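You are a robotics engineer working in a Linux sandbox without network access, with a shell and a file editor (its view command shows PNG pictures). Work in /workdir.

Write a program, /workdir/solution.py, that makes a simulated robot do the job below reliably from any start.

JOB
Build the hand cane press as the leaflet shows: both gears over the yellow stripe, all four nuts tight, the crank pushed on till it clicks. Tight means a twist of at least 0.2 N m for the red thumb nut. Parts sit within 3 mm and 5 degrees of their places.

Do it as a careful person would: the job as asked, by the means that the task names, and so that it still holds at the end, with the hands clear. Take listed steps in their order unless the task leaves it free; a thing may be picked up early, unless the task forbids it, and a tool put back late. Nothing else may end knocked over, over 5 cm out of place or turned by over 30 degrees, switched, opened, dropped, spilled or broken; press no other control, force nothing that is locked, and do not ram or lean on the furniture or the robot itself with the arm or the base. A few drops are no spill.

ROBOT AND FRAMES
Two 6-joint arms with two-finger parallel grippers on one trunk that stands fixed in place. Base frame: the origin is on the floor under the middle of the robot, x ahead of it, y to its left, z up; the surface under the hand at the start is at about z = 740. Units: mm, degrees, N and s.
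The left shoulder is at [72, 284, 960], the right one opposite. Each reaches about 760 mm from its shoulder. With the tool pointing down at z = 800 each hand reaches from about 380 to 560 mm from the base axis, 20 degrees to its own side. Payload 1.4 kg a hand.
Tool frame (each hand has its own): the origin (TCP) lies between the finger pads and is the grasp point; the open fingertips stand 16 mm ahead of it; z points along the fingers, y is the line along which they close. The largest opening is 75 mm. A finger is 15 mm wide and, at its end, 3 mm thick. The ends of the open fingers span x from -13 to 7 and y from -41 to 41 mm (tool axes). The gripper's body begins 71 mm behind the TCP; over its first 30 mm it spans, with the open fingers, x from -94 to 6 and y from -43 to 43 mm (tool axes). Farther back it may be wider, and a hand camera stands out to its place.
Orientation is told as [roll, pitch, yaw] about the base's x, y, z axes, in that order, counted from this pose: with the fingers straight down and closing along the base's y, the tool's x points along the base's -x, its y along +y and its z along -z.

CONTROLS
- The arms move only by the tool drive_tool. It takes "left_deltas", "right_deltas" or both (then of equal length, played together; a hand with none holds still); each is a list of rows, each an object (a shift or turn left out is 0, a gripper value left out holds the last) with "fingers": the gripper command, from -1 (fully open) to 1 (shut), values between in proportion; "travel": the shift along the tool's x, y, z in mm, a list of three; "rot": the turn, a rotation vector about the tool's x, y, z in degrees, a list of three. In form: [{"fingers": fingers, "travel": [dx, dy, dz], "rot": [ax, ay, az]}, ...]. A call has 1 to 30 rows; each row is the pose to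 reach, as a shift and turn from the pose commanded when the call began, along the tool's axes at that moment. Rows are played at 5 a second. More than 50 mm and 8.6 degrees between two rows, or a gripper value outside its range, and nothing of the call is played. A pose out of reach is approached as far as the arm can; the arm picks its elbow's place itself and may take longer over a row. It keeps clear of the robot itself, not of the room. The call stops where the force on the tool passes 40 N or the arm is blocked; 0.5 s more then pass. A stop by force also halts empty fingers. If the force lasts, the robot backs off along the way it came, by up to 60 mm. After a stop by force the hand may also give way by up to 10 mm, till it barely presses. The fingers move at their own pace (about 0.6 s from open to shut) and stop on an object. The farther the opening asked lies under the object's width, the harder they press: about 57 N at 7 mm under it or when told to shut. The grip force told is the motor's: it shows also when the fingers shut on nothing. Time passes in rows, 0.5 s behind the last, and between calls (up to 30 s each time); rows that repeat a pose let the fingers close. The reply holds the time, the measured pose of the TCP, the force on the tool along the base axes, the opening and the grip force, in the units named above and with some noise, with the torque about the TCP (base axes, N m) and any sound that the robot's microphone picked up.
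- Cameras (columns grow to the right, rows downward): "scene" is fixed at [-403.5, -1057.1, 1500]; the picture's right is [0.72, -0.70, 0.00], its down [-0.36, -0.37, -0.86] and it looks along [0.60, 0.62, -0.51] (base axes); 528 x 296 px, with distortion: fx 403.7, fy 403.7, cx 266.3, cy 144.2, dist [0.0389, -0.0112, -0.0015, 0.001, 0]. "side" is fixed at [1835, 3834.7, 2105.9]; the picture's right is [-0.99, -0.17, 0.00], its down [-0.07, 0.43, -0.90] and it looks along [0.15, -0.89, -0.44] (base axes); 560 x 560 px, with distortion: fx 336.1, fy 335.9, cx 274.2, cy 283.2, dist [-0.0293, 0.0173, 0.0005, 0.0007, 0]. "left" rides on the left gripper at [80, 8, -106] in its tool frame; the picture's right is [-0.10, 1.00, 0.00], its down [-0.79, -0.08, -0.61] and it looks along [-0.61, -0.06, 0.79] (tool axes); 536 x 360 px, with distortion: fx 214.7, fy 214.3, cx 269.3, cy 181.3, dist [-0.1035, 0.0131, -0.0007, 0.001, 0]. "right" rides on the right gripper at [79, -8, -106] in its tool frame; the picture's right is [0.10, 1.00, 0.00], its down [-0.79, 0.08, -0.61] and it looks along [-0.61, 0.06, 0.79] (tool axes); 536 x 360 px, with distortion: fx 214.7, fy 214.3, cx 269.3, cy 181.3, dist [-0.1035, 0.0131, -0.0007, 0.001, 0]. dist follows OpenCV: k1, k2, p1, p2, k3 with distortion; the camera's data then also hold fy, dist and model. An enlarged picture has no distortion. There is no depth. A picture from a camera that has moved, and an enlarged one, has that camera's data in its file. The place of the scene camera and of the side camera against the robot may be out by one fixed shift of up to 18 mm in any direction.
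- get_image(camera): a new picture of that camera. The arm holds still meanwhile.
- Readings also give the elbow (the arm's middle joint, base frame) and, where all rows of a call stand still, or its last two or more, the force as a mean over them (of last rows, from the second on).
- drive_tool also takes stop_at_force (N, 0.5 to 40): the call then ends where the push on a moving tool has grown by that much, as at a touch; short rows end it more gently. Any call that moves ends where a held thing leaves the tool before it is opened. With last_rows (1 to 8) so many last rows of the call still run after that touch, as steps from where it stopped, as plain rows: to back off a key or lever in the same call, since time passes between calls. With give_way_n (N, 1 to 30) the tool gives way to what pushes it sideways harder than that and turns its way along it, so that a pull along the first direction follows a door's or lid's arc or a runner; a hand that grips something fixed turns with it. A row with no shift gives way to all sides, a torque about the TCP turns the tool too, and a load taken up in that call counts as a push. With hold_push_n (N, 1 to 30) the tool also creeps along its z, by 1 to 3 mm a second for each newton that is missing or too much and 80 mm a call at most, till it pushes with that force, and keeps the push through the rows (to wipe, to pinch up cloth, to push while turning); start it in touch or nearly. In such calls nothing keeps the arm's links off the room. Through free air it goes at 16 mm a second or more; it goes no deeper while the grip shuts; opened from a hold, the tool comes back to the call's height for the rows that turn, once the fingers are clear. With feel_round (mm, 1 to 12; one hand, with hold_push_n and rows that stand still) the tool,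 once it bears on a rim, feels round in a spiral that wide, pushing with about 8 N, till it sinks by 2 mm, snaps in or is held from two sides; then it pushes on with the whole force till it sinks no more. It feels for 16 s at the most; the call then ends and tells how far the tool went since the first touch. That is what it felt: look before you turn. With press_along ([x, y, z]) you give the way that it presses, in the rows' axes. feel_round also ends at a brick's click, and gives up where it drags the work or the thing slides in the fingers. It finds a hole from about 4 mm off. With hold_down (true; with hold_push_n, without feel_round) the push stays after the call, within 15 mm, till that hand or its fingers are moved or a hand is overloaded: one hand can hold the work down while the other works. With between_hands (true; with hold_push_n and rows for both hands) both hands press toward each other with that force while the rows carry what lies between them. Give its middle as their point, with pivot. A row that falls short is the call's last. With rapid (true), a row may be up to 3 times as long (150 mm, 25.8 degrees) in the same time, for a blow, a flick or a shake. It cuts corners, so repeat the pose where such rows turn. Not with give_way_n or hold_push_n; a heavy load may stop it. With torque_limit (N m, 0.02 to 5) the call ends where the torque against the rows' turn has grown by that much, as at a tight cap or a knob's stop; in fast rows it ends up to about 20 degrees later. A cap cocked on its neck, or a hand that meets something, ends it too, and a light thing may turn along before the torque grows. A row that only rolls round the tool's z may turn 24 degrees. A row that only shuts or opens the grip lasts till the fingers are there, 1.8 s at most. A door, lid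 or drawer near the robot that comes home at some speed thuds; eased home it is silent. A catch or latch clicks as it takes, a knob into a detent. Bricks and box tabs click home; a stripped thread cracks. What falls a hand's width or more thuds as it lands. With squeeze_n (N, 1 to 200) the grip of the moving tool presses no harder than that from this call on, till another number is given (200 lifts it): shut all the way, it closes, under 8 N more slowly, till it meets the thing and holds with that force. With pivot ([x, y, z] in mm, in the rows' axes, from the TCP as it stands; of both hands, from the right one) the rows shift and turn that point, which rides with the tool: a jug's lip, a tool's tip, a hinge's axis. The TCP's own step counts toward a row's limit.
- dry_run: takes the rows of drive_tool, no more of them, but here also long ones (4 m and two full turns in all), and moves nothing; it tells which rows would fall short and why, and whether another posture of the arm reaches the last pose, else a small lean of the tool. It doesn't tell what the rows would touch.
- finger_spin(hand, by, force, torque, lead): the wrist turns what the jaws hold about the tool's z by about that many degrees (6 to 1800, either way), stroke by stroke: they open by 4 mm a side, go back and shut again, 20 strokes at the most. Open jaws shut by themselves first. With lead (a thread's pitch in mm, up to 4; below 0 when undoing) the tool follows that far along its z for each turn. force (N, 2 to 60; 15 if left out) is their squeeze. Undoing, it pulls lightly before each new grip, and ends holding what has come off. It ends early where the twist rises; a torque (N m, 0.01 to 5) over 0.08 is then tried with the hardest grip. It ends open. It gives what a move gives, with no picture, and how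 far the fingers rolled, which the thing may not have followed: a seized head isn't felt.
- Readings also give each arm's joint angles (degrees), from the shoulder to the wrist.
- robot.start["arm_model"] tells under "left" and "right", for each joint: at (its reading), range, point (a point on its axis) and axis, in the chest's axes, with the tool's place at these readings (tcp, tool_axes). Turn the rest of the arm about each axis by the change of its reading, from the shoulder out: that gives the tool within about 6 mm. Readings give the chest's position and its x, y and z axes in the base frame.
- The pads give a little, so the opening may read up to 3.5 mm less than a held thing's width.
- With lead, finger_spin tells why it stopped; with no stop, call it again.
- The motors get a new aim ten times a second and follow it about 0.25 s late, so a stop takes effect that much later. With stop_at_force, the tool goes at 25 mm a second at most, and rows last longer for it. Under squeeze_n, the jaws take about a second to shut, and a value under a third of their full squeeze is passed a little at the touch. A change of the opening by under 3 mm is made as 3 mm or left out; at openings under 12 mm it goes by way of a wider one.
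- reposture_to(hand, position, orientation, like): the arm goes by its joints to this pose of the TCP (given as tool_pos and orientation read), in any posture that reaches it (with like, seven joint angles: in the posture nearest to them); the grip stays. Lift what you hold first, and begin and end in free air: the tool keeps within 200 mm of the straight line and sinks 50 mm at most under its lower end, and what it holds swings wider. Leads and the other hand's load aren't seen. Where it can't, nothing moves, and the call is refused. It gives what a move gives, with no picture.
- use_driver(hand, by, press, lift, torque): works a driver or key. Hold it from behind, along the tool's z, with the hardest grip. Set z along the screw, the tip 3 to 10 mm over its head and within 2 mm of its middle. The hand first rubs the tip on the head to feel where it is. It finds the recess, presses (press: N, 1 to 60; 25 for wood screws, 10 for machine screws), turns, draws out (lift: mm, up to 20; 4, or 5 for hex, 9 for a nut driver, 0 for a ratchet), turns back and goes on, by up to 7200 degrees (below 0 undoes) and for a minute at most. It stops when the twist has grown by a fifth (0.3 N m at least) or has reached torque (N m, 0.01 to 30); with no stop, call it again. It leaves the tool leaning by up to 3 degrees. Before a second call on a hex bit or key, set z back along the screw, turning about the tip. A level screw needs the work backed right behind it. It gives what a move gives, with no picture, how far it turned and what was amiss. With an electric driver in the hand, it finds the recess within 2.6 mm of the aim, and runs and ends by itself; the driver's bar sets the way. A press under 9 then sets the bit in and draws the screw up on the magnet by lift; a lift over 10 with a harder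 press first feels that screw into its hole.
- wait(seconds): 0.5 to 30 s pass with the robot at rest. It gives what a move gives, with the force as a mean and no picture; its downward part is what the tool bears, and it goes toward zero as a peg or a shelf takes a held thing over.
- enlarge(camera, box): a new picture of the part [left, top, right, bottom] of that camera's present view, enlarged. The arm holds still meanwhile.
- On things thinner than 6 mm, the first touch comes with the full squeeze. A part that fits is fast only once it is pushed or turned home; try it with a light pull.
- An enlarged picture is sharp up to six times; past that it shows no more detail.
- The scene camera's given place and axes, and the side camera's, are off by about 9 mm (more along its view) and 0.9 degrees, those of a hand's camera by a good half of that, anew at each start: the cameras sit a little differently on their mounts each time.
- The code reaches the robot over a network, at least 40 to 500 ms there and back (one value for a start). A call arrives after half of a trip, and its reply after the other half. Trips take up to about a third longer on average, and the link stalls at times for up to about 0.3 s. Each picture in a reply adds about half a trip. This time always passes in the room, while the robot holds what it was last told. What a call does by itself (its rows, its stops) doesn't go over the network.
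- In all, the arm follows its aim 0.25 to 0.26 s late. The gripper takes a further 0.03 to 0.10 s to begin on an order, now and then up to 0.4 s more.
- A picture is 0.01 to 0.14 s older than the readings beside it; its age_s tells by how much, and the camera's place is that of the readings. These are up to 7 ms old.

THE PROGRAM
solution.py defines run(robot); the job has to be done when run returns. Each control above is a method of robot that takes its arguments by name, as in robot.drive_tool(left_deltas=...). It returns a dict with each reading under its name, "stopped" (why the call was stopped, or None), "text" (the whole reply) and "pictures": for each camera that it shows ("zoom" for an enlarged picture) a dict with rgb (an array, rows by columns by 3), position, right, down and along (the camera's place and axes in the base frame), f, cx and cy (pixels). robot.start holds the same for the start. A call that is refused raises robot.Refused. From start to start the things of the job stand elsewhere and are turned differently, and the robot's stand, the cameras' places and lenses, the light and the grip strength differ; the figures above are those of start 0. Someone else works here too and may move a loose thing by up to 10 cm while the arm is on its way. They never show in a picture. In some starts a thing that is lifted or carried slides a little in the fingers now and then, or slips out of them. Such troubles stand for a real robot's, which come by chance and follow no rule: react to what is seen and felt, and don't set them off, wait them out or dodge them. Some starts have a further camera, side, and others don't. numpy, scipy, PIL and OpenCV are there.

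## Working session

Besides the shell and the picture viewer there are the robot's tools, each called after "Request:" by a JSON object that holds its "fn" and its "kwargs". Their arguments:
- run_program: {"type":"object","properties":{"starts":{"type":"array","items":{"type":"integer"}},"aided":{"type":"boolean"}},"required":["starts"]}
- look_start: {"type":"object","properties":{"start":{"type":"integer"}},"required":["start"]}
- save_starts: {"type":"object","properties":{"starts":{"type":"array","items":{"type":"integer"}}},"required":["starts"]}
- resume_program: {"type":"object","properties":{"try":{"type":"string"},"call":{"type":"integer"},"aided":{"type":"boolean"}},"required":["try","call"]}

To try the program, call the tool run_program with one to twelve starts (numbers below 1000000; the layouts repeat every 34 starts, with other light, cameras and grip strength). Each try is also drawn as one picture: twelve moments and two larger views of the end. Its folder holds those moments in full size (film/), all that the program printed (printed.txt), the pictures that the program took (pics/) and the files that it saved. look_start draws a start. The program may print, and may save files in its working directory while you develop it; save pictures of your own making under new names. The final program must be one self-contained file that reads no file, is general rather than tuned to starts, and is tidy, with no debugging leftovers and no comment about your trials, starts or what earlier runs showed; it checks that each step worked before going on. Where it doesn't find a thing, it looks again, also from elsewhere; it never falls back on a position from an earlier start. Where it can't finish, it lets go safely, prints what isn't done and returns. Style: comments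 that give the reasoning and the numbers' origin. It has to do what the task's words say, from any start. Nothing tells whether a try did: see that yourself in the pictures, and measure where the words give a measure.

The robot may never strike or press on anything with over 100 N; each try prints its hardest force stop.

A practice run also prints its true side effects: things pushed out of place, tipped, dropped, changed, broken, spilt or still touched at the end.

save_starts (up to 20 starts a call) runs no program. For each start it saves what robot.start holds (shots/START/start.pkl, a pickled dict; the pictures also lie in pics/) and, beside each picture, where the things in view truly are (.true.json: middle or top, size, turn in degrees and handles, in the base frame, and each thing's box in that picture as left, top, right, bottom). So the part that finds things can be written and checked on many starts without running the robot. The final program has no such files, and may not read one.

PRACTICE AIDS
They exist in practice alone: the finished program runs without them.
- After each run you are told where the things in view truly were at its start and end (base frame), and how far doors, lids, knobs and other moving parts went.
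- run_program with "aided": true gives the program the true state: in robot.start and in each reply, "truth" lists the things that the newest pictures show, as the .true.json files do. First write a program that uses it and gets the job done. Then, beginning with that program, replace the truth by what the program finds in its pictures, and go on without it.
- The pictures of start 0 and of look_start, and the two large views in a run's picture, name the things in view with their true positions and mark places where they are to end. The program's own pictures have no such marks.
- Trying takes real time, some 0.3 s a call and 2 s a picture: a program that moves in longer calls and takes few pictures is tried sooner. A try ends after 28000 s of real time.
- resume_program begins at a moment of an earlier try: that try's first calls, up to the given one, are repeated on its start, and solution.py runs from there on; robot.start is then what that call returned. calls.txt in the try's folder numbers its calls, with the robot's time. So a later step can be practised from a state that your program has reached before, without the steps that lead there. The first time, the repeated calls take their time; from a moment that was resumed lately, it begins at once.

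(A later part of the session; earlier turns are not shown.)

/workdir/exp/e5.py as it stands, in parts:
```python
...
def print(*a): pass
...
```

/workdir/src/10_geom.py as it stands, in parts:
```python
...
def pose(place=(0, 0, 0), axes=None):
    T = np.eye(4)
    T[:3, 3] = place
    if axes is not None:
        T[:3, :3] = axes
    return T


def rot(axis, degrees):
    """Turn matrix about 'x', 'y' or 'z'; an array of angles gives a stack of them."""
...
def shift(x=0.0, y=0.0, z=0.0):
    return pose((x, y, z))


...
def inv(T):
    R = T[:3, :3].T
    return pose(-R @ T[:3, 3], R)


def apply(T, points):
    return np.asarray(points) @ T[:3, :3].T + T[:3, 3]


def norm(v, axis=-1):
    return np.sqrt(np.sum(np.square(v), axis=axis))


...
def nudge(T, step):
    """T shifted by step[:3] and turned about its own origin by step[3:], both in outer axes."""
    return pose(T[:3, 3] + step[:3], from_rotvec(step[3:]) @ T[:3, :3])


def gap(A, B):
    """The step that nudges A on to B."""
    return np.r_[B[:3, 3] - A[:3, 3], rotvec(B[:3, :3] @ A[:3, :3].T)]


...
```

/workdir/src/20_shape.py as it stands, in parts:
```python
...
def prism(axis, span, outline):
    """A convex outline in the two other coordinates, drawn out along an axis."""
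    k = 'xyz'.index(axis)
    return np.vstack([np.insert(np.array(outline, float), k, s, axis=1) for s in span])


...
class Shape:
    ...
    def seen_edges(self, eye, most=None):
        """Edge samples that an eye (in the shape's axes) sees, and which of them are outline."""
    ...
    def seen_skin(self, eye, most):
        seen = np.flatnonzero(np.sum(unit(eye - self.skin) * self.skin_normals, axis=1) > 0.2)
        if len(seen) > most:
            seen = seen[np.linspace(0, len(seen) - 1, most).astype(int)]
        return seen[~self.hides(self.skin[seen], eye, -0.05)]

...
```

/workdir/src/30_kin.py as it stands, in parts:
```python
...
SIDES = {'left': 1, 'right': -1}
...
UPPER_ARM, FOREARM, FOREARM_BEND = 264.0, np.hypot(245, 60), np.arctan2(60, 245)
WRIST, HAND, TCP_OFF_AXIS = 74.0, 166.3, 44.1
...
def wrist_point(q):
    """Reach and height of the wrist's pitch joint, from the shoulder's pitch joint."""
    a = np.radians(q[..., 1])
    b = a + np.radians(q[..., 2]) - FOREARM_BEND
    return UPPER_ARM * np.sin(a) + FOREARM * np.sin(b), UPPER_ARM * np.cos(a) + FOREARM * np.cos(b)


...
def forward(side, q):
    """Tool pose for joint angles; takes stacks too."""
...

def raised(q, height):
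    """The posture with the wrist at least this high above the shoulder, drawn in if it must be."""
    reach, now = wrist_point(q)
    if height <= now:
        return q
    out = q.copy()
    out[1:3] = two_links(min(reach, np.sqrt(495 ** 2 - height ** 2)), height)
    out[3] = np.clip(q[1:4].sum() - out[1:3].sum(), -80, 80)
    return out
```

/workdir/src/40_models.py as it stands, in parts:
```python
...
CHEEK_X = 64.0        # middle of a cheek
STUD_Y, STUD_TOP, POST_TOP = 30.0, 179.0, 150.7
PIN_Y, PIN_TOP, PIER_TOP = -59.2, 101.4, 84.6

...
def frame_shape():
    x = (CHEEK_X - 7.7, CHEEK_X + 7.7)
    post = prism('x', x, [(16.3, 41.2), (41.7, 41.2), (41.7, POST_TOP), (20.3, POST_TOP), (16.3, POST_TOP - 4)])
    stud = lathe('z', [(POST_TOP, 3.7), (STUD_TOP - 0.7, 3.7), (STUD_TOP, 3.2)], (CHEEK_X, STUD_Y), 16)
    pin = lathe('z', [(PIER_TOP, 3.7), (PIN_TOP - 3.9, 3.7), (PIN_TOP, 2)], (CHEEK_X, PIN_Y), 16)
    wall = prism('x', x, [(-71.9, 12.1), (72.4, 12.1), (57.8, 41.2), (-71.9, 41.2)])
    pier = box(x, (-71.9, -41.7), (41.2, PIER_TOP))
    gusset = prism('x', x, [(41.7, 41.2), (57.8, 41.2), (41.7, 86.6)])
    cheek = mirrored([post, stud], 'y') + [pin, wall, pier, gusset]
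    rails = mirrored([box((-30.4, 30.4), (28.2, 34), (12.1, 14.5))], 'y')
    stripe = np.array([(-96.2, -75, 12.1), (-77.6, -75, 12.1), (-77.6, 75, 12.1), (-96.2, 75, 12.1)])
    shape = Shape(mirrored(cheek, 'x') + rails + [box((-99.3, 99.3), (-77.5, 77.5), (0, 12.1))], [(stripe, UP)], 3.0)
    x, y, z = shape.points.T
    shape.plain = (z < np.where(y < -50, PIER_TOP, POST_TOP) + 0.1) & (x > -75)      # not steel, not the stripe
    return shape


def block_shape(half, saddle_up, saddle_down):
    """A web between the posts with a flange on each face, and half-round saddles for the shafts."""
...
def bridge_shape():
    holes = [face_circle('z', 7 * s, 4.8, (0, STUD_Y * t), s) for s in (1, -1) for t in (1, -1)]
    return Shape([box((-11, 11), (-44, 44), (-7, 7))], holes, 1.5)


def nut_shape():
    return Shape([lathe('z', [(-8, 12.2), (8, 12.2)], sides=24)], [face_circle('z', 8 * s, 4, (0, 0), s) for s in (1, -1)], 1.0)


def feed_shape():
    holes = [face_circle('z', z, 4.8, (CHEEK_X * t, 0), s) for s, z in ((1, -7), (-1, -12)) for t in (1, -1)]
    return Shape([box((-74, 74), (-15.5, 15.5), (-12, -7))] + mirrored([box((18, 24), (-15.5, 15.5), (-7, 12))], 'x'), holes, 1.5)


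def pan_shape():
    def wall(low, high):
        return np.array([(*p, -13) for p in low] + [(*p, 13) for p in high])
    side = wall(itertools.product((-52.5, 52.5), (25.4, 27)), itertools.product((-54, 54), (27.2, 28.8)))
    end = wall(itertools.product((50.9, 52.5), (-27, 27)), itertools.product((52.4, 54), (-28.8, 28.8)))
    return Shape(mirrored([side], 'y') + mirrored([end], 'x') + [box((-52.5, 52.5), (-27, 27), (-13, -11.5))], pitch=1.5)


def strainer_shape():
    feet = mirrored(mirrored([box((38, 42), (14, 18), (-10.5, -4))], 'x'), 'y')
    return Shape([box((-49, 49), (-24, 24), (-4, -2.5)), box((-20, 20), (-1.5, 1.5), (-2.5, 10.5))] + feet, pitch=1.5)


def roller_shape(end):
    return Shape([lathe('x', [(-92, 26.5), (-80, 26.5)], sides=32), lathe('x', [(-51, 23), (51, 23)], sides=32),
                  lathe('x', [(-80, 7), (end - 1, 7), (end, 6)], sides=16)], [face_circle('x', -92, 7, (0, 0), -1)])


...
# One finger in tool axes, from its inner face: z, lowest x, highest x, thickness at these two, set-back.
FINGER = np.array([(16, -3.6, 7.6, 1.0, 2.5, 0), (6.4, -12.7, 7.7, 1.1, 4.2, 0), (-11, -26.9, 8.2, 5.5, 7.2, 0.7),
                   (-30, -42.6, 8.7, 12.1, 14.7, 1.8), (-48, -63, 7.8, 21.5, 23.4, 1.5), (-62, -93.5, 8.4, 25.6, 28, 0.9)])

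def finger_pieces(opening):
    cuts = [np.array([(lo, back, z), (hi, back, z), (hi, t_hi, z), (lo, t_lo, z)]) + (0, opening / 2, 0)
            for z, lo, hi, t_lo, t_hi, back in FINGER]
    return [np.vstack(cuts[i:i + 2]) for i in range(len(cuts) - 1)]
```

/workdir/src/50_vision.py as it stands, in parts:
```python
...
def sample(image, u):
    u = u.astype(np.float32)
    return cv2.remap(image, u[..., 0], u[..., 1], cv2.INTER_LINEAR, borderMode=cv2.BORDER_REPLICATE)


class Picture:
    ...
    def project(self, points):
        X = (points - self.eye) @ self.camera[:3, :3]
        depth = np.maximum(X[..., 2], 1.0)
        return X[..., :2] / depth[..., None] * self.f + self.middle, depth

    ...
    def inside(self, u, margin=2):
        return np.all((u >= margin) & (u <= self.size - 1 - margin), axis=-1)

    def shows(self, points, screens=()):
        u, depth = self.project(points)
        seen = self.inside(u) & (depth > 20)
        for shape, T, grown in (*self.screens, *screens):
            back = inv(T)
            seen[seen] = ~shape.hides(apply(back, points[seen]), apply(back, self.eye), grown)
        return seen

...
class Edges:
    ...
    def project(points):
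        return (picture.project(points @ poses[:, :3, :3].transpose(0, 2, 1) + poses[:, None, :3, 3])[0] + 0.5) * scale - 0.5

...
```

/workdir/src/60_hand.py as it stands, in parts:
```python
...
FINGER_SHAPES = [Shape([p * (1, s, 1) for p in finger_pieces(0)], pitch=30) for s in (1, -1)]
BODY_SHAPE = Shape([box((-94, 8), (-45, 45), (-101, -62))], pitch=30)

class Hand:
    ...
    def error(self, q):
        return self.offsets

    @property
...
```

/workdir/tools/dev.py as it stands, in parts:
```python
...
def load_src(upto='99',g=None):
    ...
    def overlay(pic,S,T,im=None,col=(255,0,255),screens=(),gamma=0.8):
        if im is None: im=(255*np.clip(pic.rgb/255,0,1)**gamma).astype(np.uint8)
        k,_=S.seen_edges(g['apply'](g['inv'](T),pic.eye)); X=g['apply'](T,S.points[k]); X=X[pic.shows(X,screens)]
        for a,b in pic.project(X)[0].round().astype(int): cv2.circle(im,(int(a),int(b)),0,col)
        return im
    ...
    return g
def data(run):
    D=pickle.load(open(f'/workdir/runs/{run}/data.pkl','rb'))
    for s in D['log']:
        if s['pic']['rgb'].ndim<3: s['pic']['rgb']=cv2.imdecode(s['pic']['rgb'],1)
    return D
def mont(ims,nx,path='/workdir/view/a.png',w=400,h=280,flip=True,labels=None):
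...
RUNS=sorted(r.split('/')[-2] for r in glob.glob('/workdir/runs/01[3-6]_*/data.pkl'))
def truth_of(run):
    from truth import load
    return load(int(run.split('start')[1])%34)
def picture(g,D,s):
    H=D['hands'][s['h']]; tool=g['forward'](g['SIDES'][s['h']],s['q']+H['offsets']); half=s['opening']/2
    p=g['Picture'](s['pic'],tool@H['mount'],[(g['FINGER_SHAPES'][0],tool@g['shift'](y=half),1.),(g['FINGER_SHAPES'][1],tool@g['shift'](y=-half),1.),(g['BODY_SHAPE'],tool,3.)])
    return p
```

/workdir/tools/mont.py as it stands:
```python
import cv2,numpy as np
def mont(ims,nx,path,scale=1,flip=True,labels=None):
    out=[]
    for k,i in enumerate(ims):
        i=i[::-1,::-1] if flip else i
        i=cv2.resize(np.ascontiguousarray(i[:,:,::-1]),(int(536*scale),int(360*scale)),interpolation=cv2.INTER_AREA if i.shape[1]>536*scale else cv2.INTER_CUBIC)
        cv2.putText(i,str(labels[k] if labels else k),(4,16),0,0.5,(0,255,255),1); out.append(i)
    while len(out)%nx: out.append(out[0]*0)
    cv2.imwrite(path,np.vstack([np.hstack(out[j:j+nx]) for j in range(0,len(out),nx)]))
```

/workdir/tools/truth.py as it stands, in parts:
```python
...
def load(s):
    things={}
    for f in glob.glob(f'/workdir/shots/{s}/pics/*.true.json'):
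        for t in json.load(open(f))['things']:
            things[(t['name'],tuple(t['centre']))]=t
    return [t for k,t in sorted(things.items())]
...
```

```bash
cd /workdir; python3 - <<'E'
s=open('src/40_models.py').read()
s=s.replace("STUD_Y, STUD_TOP, POST_TOP = 30.0, 179.0, 150.7\nPIN_Y, PIN_TOP, PIER_TOP = -59.2, 101.4, 84.6","STUD_Y, STUD_TOP, POST_TOP = 30.0, 181.5, 153.0\nPIN_Y, PIN_TOP, PIER_TOP = -59.2, 103.7, 86.9\nFLOOR_TOP, WALL_TOP = 14.4, 43.5")
s=s.replace("41.2)","WALL_TOP)").replace("(41.2, PIER","(WALL_TOP, PIER").replace("(41.7, 86.6)","(41.7, 88.9)").replace("(12.1, 14.5)","(FLOOR_TOP, 16.8)").replace("(0, 12.1)","(2.3, FLOOR_TOP)").replace("12.1)","FLOOR_TOP)")
s=s.replace("stripe = np.array([(-96.2, -75, FLOOR_TOP), (-77.6, -75, FLOOR_TOP), (-77.6, 75, FLOOR_TOP), (-96.2, 75, FLOOR_TOP)])","stripe = prism('z', [FLOOR_TOP], [(-96.2, -75), (-77.6, -75), (-77.6, 75), (-96.2, 75)])")
a=s.index("FINGER = np.array"); b=s.index("def finger_pieces")
s=s[:a]+'''FINGER = np.array([(13.3, -5.1, 6.1, 1.0, 2.5, 0), (3.7, -14.2, 6.2, 1.1, 4.2, 0), (-13.7, -28.4, 6.7, 5.5, 7.2, 0.7),
                   (-32.7, -44.1, 7.2, 12.1, 14.7, 1.8), (-50.7, -64.5, 6.3, 21.5, 23.4, 1.5), (-64.7, -95, 6.9, 25.6, 28, 0.9)])


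'''+s[b:]
open('src/40_models.py','w').write(s)
s=open('src/30_kin.py').read()
s=s.replace("def raised(",'''def sag(q):
    """How far the arm's weight bends the three pitch joints beyond their readings, in degrees.

    Each bends in step with the levers of what hangs on it; the rates come from sightings of a fixed thing.
    """
    elbow, wrist = UPPER_ARM * np.sin(np.radians(q[..., 1])), wrist_point(q)[0]
    pitch = np.radians(q[..., 1] + q[..., 2] + q[..., 3] - 90)
    hand = (WRIST + 56 * np.cos(np.radians(q[..., 4]))) * np.cos(pitch)
    bend = np.zeros_like(q)
    bend[..., 1], bend[..., 2] = (elbow + 2 * wrist + hand) / 1800, (2 * (wrist - elbow) + hand) / 1400
    bend[..., 3] = hand / 280
    return bend


def raised(''')
open('src/30_kin.py','w').write(s)
s=open('src/60_hand.py').read()
s=s.replace("        return self.offsets\n","        return self.offsets + sag(q)\n").replace("(-101, -62))], pitch=30)","(-101, -65))], pitch=30)")
open('src/60_hand.py','w').write(s)
s=open('tools/dev.py').read()
s=s.replace("s['q']+H['offsets']);","s['q']+H['offsets']+g['sag'](s['q']));")
s=s.replace("def data(run):\n    D=pickle.load(open(f'/workdir/runs/{run}/data.pkl','rb'))\n","def data(run):\n    D=pickle.load(open(f'/workdir/runs/{run}/data.pkl','rb'))\n    if os.path.exists(f'/workdir/runs/{run}/cal.pkl'): D.update(pickle.load(open(f'/workdir/runs/{run}/cal.pkl','rb')))\n")
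open('tools/dev.py','w').write(s)
E
grep -n "FLOOR_TOP\|WALL_TOP" src/40_models.py; grep -n "FINGER =" -A2 src/40_models.py
cat > /tmp/t5.py <<'E'
import sys; sys.path.insert(0,'/workdir/tools')
from dev import *
g=load_src('60',globals())
from scipy.optimize import least_squares
O=pickle.load(open('/tmp/obs.pkl','rb'))
for r,o in O.items():
    hands={}
    for h in SIDES:
        H=dict(o['hands'][h]); m=shift(-1.5,0,-2.7)@H['mount']; ob=[x for x in o['obs'] if x[0]==h]
        q=np.array([x[1] for x in ob]); C=np.array([x[2] for x in ob])@shift(z=-2.3)
        def res(p):
            T=forward(SIDES[h],q+p[:6]+sag(q))@nudge(np.eye(4),p[6:])@m@C
            return np.r_[np.ravel([gap(o['F'],t)/(1.2,1.6,1.3,.22,.22,.22) for t in T]),p[:6]/1.5,p[6:9]/.8,p[9:]/.4]
        p=least_squares(res,np.zeros(12)).x; H['offsets']=p[:6]; H['mount']=nudge(np.eye(4),p[6:])@m; hands[h]=H
    pickle.dump(dict(hands=hands,F=o['F']),open(f'/workdir/runs/{r}/cal.pkl','wb'))
E
python3 /tmp/t5.py
cat > /tmp/t6.py <<'E'
import sys; sys.path.insert(0,'/workdir/tools')
from dev import *
g=load_src('60',globals())
SH={'brass':block_shape(14,1,0),'white':block_shape(27,1,1),'black':block_shape(13,0,1),'clamp':bridge_shape(),'red':nut_shape(),'feed':feed_shape(),'juice':pan_shape(),'pulp':strainer_shape(),'short-shafted':roller_shape(80),'long-shafted':roller_shape(105),'hand':frame_shape()}
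rows=[];ims=[]
for run in RUNS:
    D=data(run); F=D['F']; tr=truth_of(run)
    for h in SIDES:
        px={}
        for s in D['log']:
            if s['h']!=h or s['tag'] not in('survey','frame'): continue
            p=picture(g,D,s)
            def take(n,X):
                X=X[p.shows(X)]
                if len(X): px.setdefault(n,[]).append(sample(p.rgb,p.project(X)[0][None])[0])
            take('table',apply(F,np.c_[np.random.uniform(-60,60,200),np.random.uniform(-200,-95,200),np.zeros(200)]))
            if s['tag']=='survey': take('board',apply(F,np.c_[np.random.uniform(150,300,200)*-SIDES[h],np.random.uniform(-170,-50,200),np.zeros(200)+8]))
            for t in tr:
                n=t['name'].split()[0]; S=SH[n]
                if 'shaft' in n:
                    T=pose(t['centre'],rot('z',np.degrees(np.arctan2(F[1,0],F[0,0]))+12))@shift(x=-S.middle[0])
                elif t['tilt']==0: T=pose(t['centre'],rot('z',t['yaw']))@pose(-S.middle*(n=='hand'))
                else: continue
                k=S.seen_skin(apply(inv(T),p.eye),200); X=S.skin[k]
                u=p.project(apply(T,X))[0]
                if not p.inside(u).any(): continue
                e,ol=S.seen_edges(apply(inv(T),p.eye)); ue=p.project(apply(T,S.points[e[ol]]))[0]
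                X=X[norm(u[:,None]-ue).min(1)>4]; take(n,apply(T,X))
                if run=='014_start4' and s['tag']=='survey': s['im']=overlay(p,S,T,s.get('im'))
            if 'im' in s: ims.append(s['im'])
        rows.append((run,h,{k:np.vstack(v) for k,v in px.items()}))
pickle.dump(rows,open('/tmp/px.pkl','wb')); mont(ims[1:5]+ims[6:],4,w=390,h=260)
for run,h,px in rows: print(run[4:],h[0],'table',np.median(px['table'],0).round(),'board',np.median(px['board'],0).round(),'green',np.median(px['hand'],0).round())
E
python3 /tmp/t6.py
```

```text
12:FLOOR_TOP, WALL_TOP = 14.4, 43.5
21:    post = prism('x', x, [(16.3, WALL_TOP), (41.7, WALL_TOP), (41.7, POST_TOP), (20.3, POST_TOP), (16.3, POST_TOP - 4)])
24:    wall = prism('x', x, [(-71.9, FLOOR_TOP), (72.4, FLOOR_TOP), (57.8, WALL_TOP), (-71.9, WALL_TOP)])
25:    pier = box(x, (-71.9, -41.7), (WALL_TOP, PIER_TOP))
26:    gusset = prism('x', x, [(41.7, WALL_TOP), (57.8, WALL_TOP), (41.7, 88.9)])
28:    rails = mirrored([box((-30.4, 30.4), (28.2, 34), (FLOOR_TOP, 16.8))], 'y')
29:    stripe = prism('z', [FLOOR_TOP], [(-96.2, -75), (-77.6, -75), (-77.6, 75), (-96.2, 75)])
30:    shape = Shape(mirrored(cheek, 'x') + rails + [box((-99.3, 99.3), (-77.5, 77.5), (2.3, FLOOR_TOP))], [(stripe, UP)], 3.0)
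86:FINGER = np.array([(13.3, -5.1, 6.1, 1.0, 2.5, 0), (3.7, -14.2, 6.2, 1.1, 4.2, 0), (-13.7, -28.4, 6.7, 5.5, 7.2, 0.7),
87-                   (-32.7, -44.1, 7.2, 12.1, 14.7, 1.8), (-50.7, -64.5, 6.3, 21.5, 23.4, 1.5), (-64.7, -95, 6.9, 25.6, 28, 0.9)])
88-
start0 l table [171. 127.  78.] board [171. 152.  98.] green [50. 93. 52.]
start0 r table [182. 148. 101.] board [182. 152.  90.] green [38. 79. 47.]
start1 l table [168. 115.  71.] board [184. 142.  75.] green [38. 72. 38.]
start1 r table [132.  88.  52.] board [162. 121.  61.] green [24. 50. 24.]
start10 l table [160. 119.  83.] board [176. 148.  90.] green [37. 74. 43.]
start10 r table [167. 122.  82.] board [203. 166.  96.] green [30. 64. 38.]
start12 l table [149. 107.  73.] board [159. 147.  90.] green [40. 78. 47.]
start12 r table [149. 108.  74.] board [200. 158.  92.] green [33. 69. 42.]
start17 l table [148. 104.  70.] board [192. 156.  99.] green [37. 72. 42.]
start17 r table [139. 102.  70.] board [173. 141.  85.] green [32. 68. 42.]
start2 l table [203. 152.  98.] board [206. 173. 101.] green [ 52. 101.  59.]
start2 r table [178. 127.  84.] board [190. 146.  79.] green [38. 69. 40.]
start20 l table [255. 255. 203.] board [254. 254. 229.] green [ 99. 174. 112.]
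start20 r table [178. 127.  86.] board [157. 118.  68.] green [34. 69. 42.]
start21 l table [176. 145. 109.] board [162. 153. 111.] green [42. 91. 61.]
start21 r table [164. 132.  96.] board [150. 122.  73.] green [29. 69. 45.]
start22 l table [141. 109.  81.] board [138. 121.  80.] green [30. 67. 43.]
start22 r table [150. 113.  83.] board [175. 143.  89.] green [26. 61. 39.]
start25 l table [190. 150. 106.] board [193. 168. 107.] green [50. 99. 63.]
start25 r table [205. 154. 109.] board [180. 134.  76.] green [44. 85. 54.]
start3 l table [162. 125.  93.] board [173. 151. 110.] green [37. 78. 50.]
start3 r table [149. 112.  81.] board [156. 122.  71.] green [30. 66. 43.]
start4 l table [160. 110.  68.] board [143. 123.  65.] green [36. 71. 38.]
start4 r table [143.  93.  58.] board [189. 141.  81.] green [29. 54. 28.]
start5 l table [146. 103.  67.] board [150. 135.  92.] green [33. 68. 38.]
start5 r table [140.  99.  66.] board [169. 133.  76.] green [27. 58. 34.]
start9 l table [177. 129.  85.] board [167. 145. 109.] green [44. 85. 49.]
start9 r table [156. 116.  79.] board [184. 146.  83.] green [34. 68. 42.]
```

View /workdir/view/a.png

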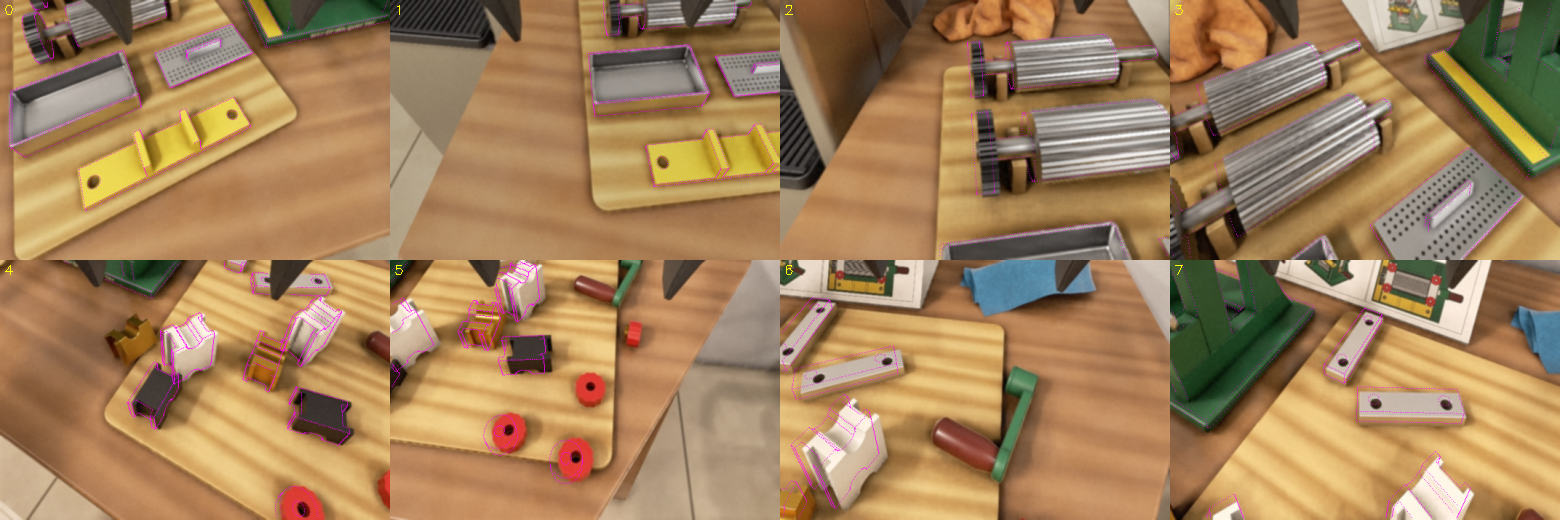

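```bash
cd /workdir; ls; ls src exp tools runs | head -100; wc -l src/*.py exp/*.py tools/*
```

```text
__pycache__
exp
pics
runs
shots
solution.py
src
start0
tools
view
exp:
base.py
e1.py
e2.py
e3.py
e4.py
e5.py

runs:
002_start1
004_start1
005_start1
006_start1
007_start1
007_start6
008_start1
008_start11
009_start1
009_start11
010_start1
010_start16
011_start1
012_start1
013_start0
013_start1
014_start10
014_start12
014_start17
014_start2
014_start20
014_start21
014_start22
014_start25
014_start3
014_start4
014_start5
014_start9

src:
00_head.py
10_geom.py
20_shape.py
30_kin.py
40_models.py
50_vision.py
60_hand.py

tools:
build.sh
dev.py
fr.py
kin.py
mont.py
partsP.py
truth.py
vis.py
    9 src/00_head.py
   86 src/10_geom.py
  138 src/20_shape.py
   94 src/30_kin.py
   95 src/40_models.py
  196 src/50_vision.py
  180 src/60_hand.py
   91 exp/base.py
   24 exp/e1.py
   35 exp/e2.py
   42 exp/e3.py
   16 exp/e4.py
   99 exp/e5.py
    6 tools/build.sh
   63 tools/dev.py
   11 tools/fr.py
   28 tools/kin.py
    9 tools/mont.py
   39 tools/partsP.py
   16 tools/truth.py
  183 tools/vis.py
 1460 total
```

```bash
cd /workdir; cat src/00_head.py src/10_geom.py src/20_shape.py src/30_kin.py
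```

```text
import itertools

import cv2
import numpy as np
from scipy.spatial import ConvexHull
from scipy.spatial.transform import Rotation

cv2.setNumThreads(1)

# ----------------------------------------------------------------------------
# Rigid motions: 4 x 4 matrices, in mm and degrees
# ----------------------------------------------------------------------------
UP = np.array([0.0, 0.0, 1.0])


def pose(place=(0, 0, 0), axes=None):
    T = np.eye(4)
    T[:3, 3] = place
    if axes is not None:
        T[:3, :3] = axes
    return T


def rot(axis, degrees):
    """Turn matrix about 'x', 'y' or 'z'; an array of angles gives a stack of them."""
    a = np.radians(degrees)
    k = 'xyz'.index(axis)
    i, j = (k + 1) % 3, (k + 2) % 3
    R = np.zeros(np.shape(a) + (3, 3))
    R[..., k, k] = 1
    R[..., i, i] = R[..., j, j] = np.cos(a)
    R[..., j, i] = np.sin(a)
    R[..., i, j] = -np.sin(a)
    return R


def turn(axis, degrees):
    return pose(axes=rot(axis, degrees))


def shift(x=0.0, y=0.0, z=0.0):
    return pose((x, y, z))


def from_rotvec(w):
    return cv2.Rodrigues(np.radians(np.asarray(w, float)))[0]


def rotvec(R):
    return Rotation.from_matrix(R).as_rotvec(degrees=True)


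def inv(T):
    R = T[:3, :3].T
    return pose(-R @ T[:3, 3], R)


def apply(T, points):
    return np.asarray(points) @ T[:3, :3].T + T[:3, 3]


def norm(v, axis=-1):
    return np.sqrt(np.sum(np.square(v), axis=axis))


def unit(v):
    return v / np.maximum(norm(v), 1e-9)[..., None]


def nudge(T, step):
    """T shifted by step[:3] and turned about its own origin by step[3:], both in outer axes."""
    return pose(T[:3, 3] + step[:3], from_rotvec(step[3:]) @ T[:3, :3])


def gap(A, B):
    """The step that nudges A on to B."""
    return np.r_[B[:3, 3] - A[:3, 3], rotvec(B[:3, :3] @ A[:3, :3].T)]


def line(A, B, mm, degrees):
    """Poses from after A up to B, at most mm and degrees apart."""
    step = gap(A, B)
    n = int(max(1, np.ceil(norm(step[:3]) / mm), np.ceil(norm(step[3:]) / degrees)))
    return [nudge(A, step * k / n) for k in range(1, n + 1)]


def angle(a, b):
    return np.degrees(np.arccos(np.clip(np.sum(unit(a) * unit(b), axis=-1), -1, 1)))


def least_turn(a, b):
    """The smallest turn that takes direction a to direction b."""
    return from_rotvec(unit(np.cross(a, b)) * angle(a, b))


# ----------------------------------------------------------------------------
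# Solid models: unions of convex pieces, with their edges and surface sampled
# ----------------------------------------------------------------------------
def box(x, y, z):
    return np.array(list(itertools.product(x, y, z)), float)


def prism(axis, span, outline):
    """A convex outline in the two other coordinates, drawn out along an axis."""
    k = 'xyz'.index(axis)
    return np.vstack([np.insert(np.array(outline, float), k, s, axis=1) for s in span])


def circle(radius, middle=(0, 0), sides=20):
    a = np.arange(sides) * 2 * np.pi / sides
    return radius * np.c_[np.cos(a), np.sin(a)] + middle


def lathe(axis, profile, middle=(0, 0), sides=20):
    """A convex body of revolution; profile lists (place along the axis, radius)."""
    return np.vstack([prism(axis, [s], circle(r, middle, sides)) for s, r in profile])


def mirrored(pieces, axis):
    flip = np.where(np.arange(3) == 'xyz'.index(axis), -1, 1)
    return list(pieces) + [p * flip for p in pieces]


class Shape:
    """pieces: corner arrays of convex solids. marks: (closed outline, normal) drawn on a face.

    pitch is the distance between the sample points on edges; the surface gets one per 2 pitches.
    """

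    def __init__(self, pieces, marks=(), pitch=2.0):
        self.corners = np.vstack(list(pieces) + [m for m, _ in marks])
        self.middle = (self.corners.min(0) + self.corners.max(0)) / 2
        self.radius = norm(self.corners - self.middle).max()
        planes, edges, faces, first = [], [], [], 0
        for piece in pieces:
            hull = ConvexHull(piece)
            n = hull.equations[:, :3]
            planes.append(np.unique(hull.equations.round(5) + 0.0, axis=0))
            faces += [(piece[s], m) for s, m in zip(hull.simplices, n)]
            for i, (simplex, beside) in enumerate(zip(hull.simplices, hull.neighbors)):
                for k, j in enumerate(beside):
                    if j > i and n[i] @ n[j] < 0.9995:
                        edges.append([*(np.delete(simplex, k) + first), *n[i], *n[j]])
            first += len(piece)
        self.planes = np.vstack(planes).astype(np.float32)
        self.firsts = np.cumsum([0] + [len(p) for p in planes[:-1]])
        for outline, n in marks:
            edges += [[first + i, first + (i + 1) % len(outline), *n, *n] for i in range(len(outline))]
            first += len(outline)
        self._sample_edges(np.array(edges), pitch)
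        self._sample_surface(faces, 2 * pitch)
        self.plain = np.ones(len(self.points), bool)      # edges that have the part's own colour
        self.probes = box(*zip(self.corners.min(0), self.corners.max(0)))
        self.views = {}

    def _sample_edges(self, edges, pitch):
        ends = edges[:, :2].astype(int)
        count = np.maximum(1, np.round(norm(np.diff(self.corners[ends], axis=1)[:, 0]) / pitch)).astype(int)
        which = np.repeat(np.arange(len(edges)), count)
        part = np.concatenate([(np.arange(n) + 0.5) / n for n in count])[:, None]
        a, b = self.corners[ends[which, 0]], self.corners[ends[which, 1]]
        p, n1, n2 = a + part * (b - a), edges[which, 2:5], edges[which, 5:8]
        # Where two pieces join, an edge of one is no edge of the whole: there is matter beside it.
        out, side = unit(n1 + n2), unit(n1 - n2)
        free = np.ones(len(p), bool)
        for probe in (out, n1 + 0.6 * side, n2 - 0.6 * side):
            free &= self.distance(p + 0.3 * probe) > 0.02
        self.ends, self.part = ends[which][free], part[free]
        self.points, self.tangents, self.n1, self.n2 = p[free], unit(b - a)[free], n1[free], n2[free]
        bend = np.sum(self.n1 * self.n2, axis=1)
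        # Facets of a round face meet at under 32 degrees and show only as its outline.
        self.sharp = (bend < 0.85) | (bend > 0.9999)

    def _sample_surface(self, faces, pitch):
        corners, normals = np.array([f for f, _ in faces]), np.array([n for _, n in faces])
        area = norm(np.cross(corners[:, 1] - corners[:, 0], corners[:, 2] - corners[:, 0])) / 2
        n = int(area.sum() / pitch ** 2) + 1
        which = np.searchsorted(np.cumsum(area), (np.arange(n) + 0.5) * area.sum() / n)
        weights = np.random.default_rng(0).dirichlet([1, 1, 1], n)
        p = np.einsum('nk,nkj->nj', weights, corners[which])
        outer = self.distance(p + 0.3 * normals[which]) > 0.02
        self.skin, self.skin_normals = p[outer], normals[which][outer]

    def distance(self, points):
        """How far points are from the solid (negative inside); errs on the near side at corners."""
        d = np.asarray(points, np.float32) @ self.planes[:, :3].T + self.planes[:, 3]
        return np.maximum.reduceat(d, self.firsts, axis=-1).min(-1)

    def hides(self, points, eye, grown):
        """For each point, whether the solid, grown by so many mm, lies between it and the eye."""
        ray = points - eye
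        along = np.clip(ray @ (self.middle - eye) / np.sum(ray * ray, axis=1), 0, 1)
        near = norm(eye + along[:, None] * ray - self.middle) < self.radius + abs(grown)
        hidden = np.zeros(len(points), bool)
        if near.any():
            at_point = points[near].astype(np.float32) @ self.planes[:, :3].T + (self.planes[:, 3] - grown)
            at_eye = (self.planes[:, :3] @ eye + self.planes[:, 3] - grown).astype(np.float32)
            with np.errstate(divide='ignore', invalid='ignore'):
                t = at_point / (at_point - at_eye)
            enter = np.where(at_point > 0, np.where(at_eye > 0, 2, t), 0)
            leave = np.where((at_eye > 0) & (at_point <= 0), t, 1)
            hidden[near] = (np.maximum.reduceat(enter, self.firsts, axis=1)
                            < np.minimum.reduceat(leave, self.firsts, axis=1)).any(1)
        return hidden

    def seen_edges(self, eye, most=None):
        """Edge samples that an eye (in the shape's axes) sees, and which of them are outline."""
        view = unit(eye - self.points)
        f1, f2 = np.sum(view * self.n1, axis=1), np.sum(view * self.n2, axis=1)
        outline = (f1 > 0) != (f2 > 0)
        seen = np.flatnonzero(outline | (self.sharp & (f1 > 0.12) & (f2 > 0.12)))
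        if most and len(seen) > 2 * most:
            seen = seen[np.linspace(0, len(seen) - 1, 2 * most).astype(int)]
        seen = seen[~self.hides(self.points[seen], eye, -0.05)]
        return seen, outline[seen]

    def seen_skin(self, eye, most):
        seen = np.flatnonzero(np.sum(unit(eye - self.skin) * self.skin_normals, axis=1) > 0.2)
        if len(seen) > most:
            seen = seen[np.linspace(0, len(seen) - 1, most).astype(int)]
        return seen[~self.hides(self.skin[seen], eye, -0.05)]

    def view(self, direction):
        """Even draws of the edge, outline and surface samples seen from about this direction."""
        key = tuple(np.round(unit(direction) * 4).astype(int))
        if key not in self.views:
            eye = self.middle + unit(np.array(key) + (0.03, 0.05, 0.07)) * (200 + 2 * self.radius)
            edges, outline = self.seen_edges(eye, 150)
            self.views[key] = [a[np.linspace(0, len(a) - 1, n).astype(int)] for a, n in
                               ((edges, 64), (edges[outline], 32), (self.seen_skin(eye, 80), 24))]
        return self.views[key]


# ----------------------------------------------------------------------------
# Arm kinematics. Lengths and ranges are those of robot.start['arm_model'].
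# Joints: shoulder yaw, shoulder pitch, elbow, wrist pitch, wrist yaw, roll.
# ----------------------------------------------------------------------------
SIDES = {'left': 1, 'right': -1}
SHOULDER_Z = 960.0
UPPER_ARM, FOREARM, FOREARM_BEND = 264.0, np.hypot(245, 60), np.arctan2(60, 245)
WRIST, HAND, TCP_OFF_AXIS = 74.0, 166.3, 44.1
TOOL_AXES = np.array([[0, 0, 1.0], [0, 1, 0], [-1, 0, 0]])
TOOL_DOWN = np.diag([-1.0, 1, -1])
LOWEST = np.array([-100.0, -60, 22, -88, -88, -118])      # the elbow is straight at 14 degrees
HIGHEST = np.array([100.0, 110, 160, 88, 88, 118])


def shoulder(side):
    return np.array([60.0, 300.0 * side, SHOULDER_Z])


def wrist_point(q):
    """Reach and height of the wrist's pitch joint, from the shoulder's pitch joint."""
    a = np.radians(q[..., 1])
    b = a + np.radians(q[..., 2]) - FOREARM_BEND
    return UPPER_ARM * np.sin(a) + FOREARM * np.sin(b), UPPER_ARM * np.cos(a) + FOREARM * np.cos(b)


def two_links(reach, height):
    """Shoulder pitch and elbow for a wrist point; out of reach the arm is straight."""
    cosine = (reach ** 2 + height ** 2 - UPPER_ARM ** 2 - FOREARM ** 2) / (2 * UPPER_ARM * FOREARM)
    e = np.arccos(np.clip(cosine, -1, 1))
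    a = np.arctan2(reach, height) - np.arctan2(FOREARM * np.sin(e), UPPER_ARM + FOREARM * np.cos(e))
    return np.degrees(a), np.degrees(e + FOREARM_BEND)


def forward(side, q):
    """Tool pose for joint angles; takes stacks too."""
    q = np.asarray(q, float)
    pitch = q[..., 1] + q[..., 2] + q[..., 3] - 90
    reach, height = wrist_point(q)
    reach, height = reach + 20 + WRIST * np.cos(np.radians(pitch)), height - WRIST * np.sin(np.radians(pitch))
    yaw = rot('z', q[..., 0])
    R = yaw @ rot('y', pitch) @ rot('z', -q[..., 4]) @ rot('x', q[..., 5]) @ TOOL_AXES
    T = np.zeros(q.shape[:-1] + (4, 4))
    T[..., :3, :3], T[..., 3, 3] = R, 1
    T[..., :3, 3] = (shoulder(side) + yaw[..., 0] * reach[..., None] + UP * height[..., None]
                     + HAND * R[..., 2] + TCP_OFF_AXIS * R[..., 0])
    return T


def joints(side, T):
    """Joint angles for a tool pose; takes stacks too. See slack() for whether they can be had."""
    R = T[..., :3, :3]
    w = T[..., :3, 3] - HAND * R[..., 2] - TCP_OFF_AXIS * R[..., 0] - shoulder(side)
    yaw = np.degrees(np.arctan2(w[..., 1], w[..., 0]))
    R = rot('z', -yaw) @ R
    swing = -np.degrees(np.arcsin(np.clip(R[..., 1, 2], -1, 1)))
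    pitch = np.arctan2(-R[..., 2, 2], R[..., 0, 2])
    a, e = two_links(norm(w[..., :2]) - 20 - WRIST * np.cos(pitch), w[..., 2] + WRIST * np.sin(pitch))
    pitch = np.degrees(pitch)
    M = rot('z', swing) @ rot('y', -pitch) @ R @ TOOL_AXES.T
    return np.stack([yaw, a, e, pitch - a - e + 90, swing, np.degrees(np.arctan2(M[..., 2, 1], M[..., 1, 1]))], -1)


def slack(q):
    """Degrees to the nearest joint limit; the elbow counts a third, as it swings fast near full reach."""
    room = np.minimum(q - LOWEST, HIGHEST - q)
    room[..., 2] /= 3
    return room.min(-1)


def sag(q):
    """How far the arm's weight bends the three pitch joints beyond their readings, in degrees.

    Each bends in step with the levers of what hangs on it; the rates come from sightings of a fixed thing.
    """
    elbow, wrist = UPPER_ARM * np.sin(np.radians(q[..., 1])), wrist_point(q)[0]
    pitch = np.radians(q[..., 1] + q[..., 2] + q[..., 3] - 90)
    hand = (WRIST + 56 * np.cos(np.radians(q[..., 4]))) * np.cos(pitch)
    bend = np.zeros_like(q)
    bend[..., 1], bend[..., 2] = (elbow + 2 * wrist + hand) / 1800, (2 * (wrist - elbow) + hand) / 1400
    bend[..., 3] = hand / 280
    return bend


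def raised(q, height):
    """The posture with the wrist at least this high above the shoulder, drawn in if it must be."""
    reach, now = wrist_point(q)
    if height <= now:
        return q
    out = q.copy()
    out[1:3] = two_links(min(reach, np.sqrt(495 ** 2 - height ** 2)), height)
    out[3] = np.clip(q[1:4].sum() - out[1:3].sum(), -80, 80)
    return out
```

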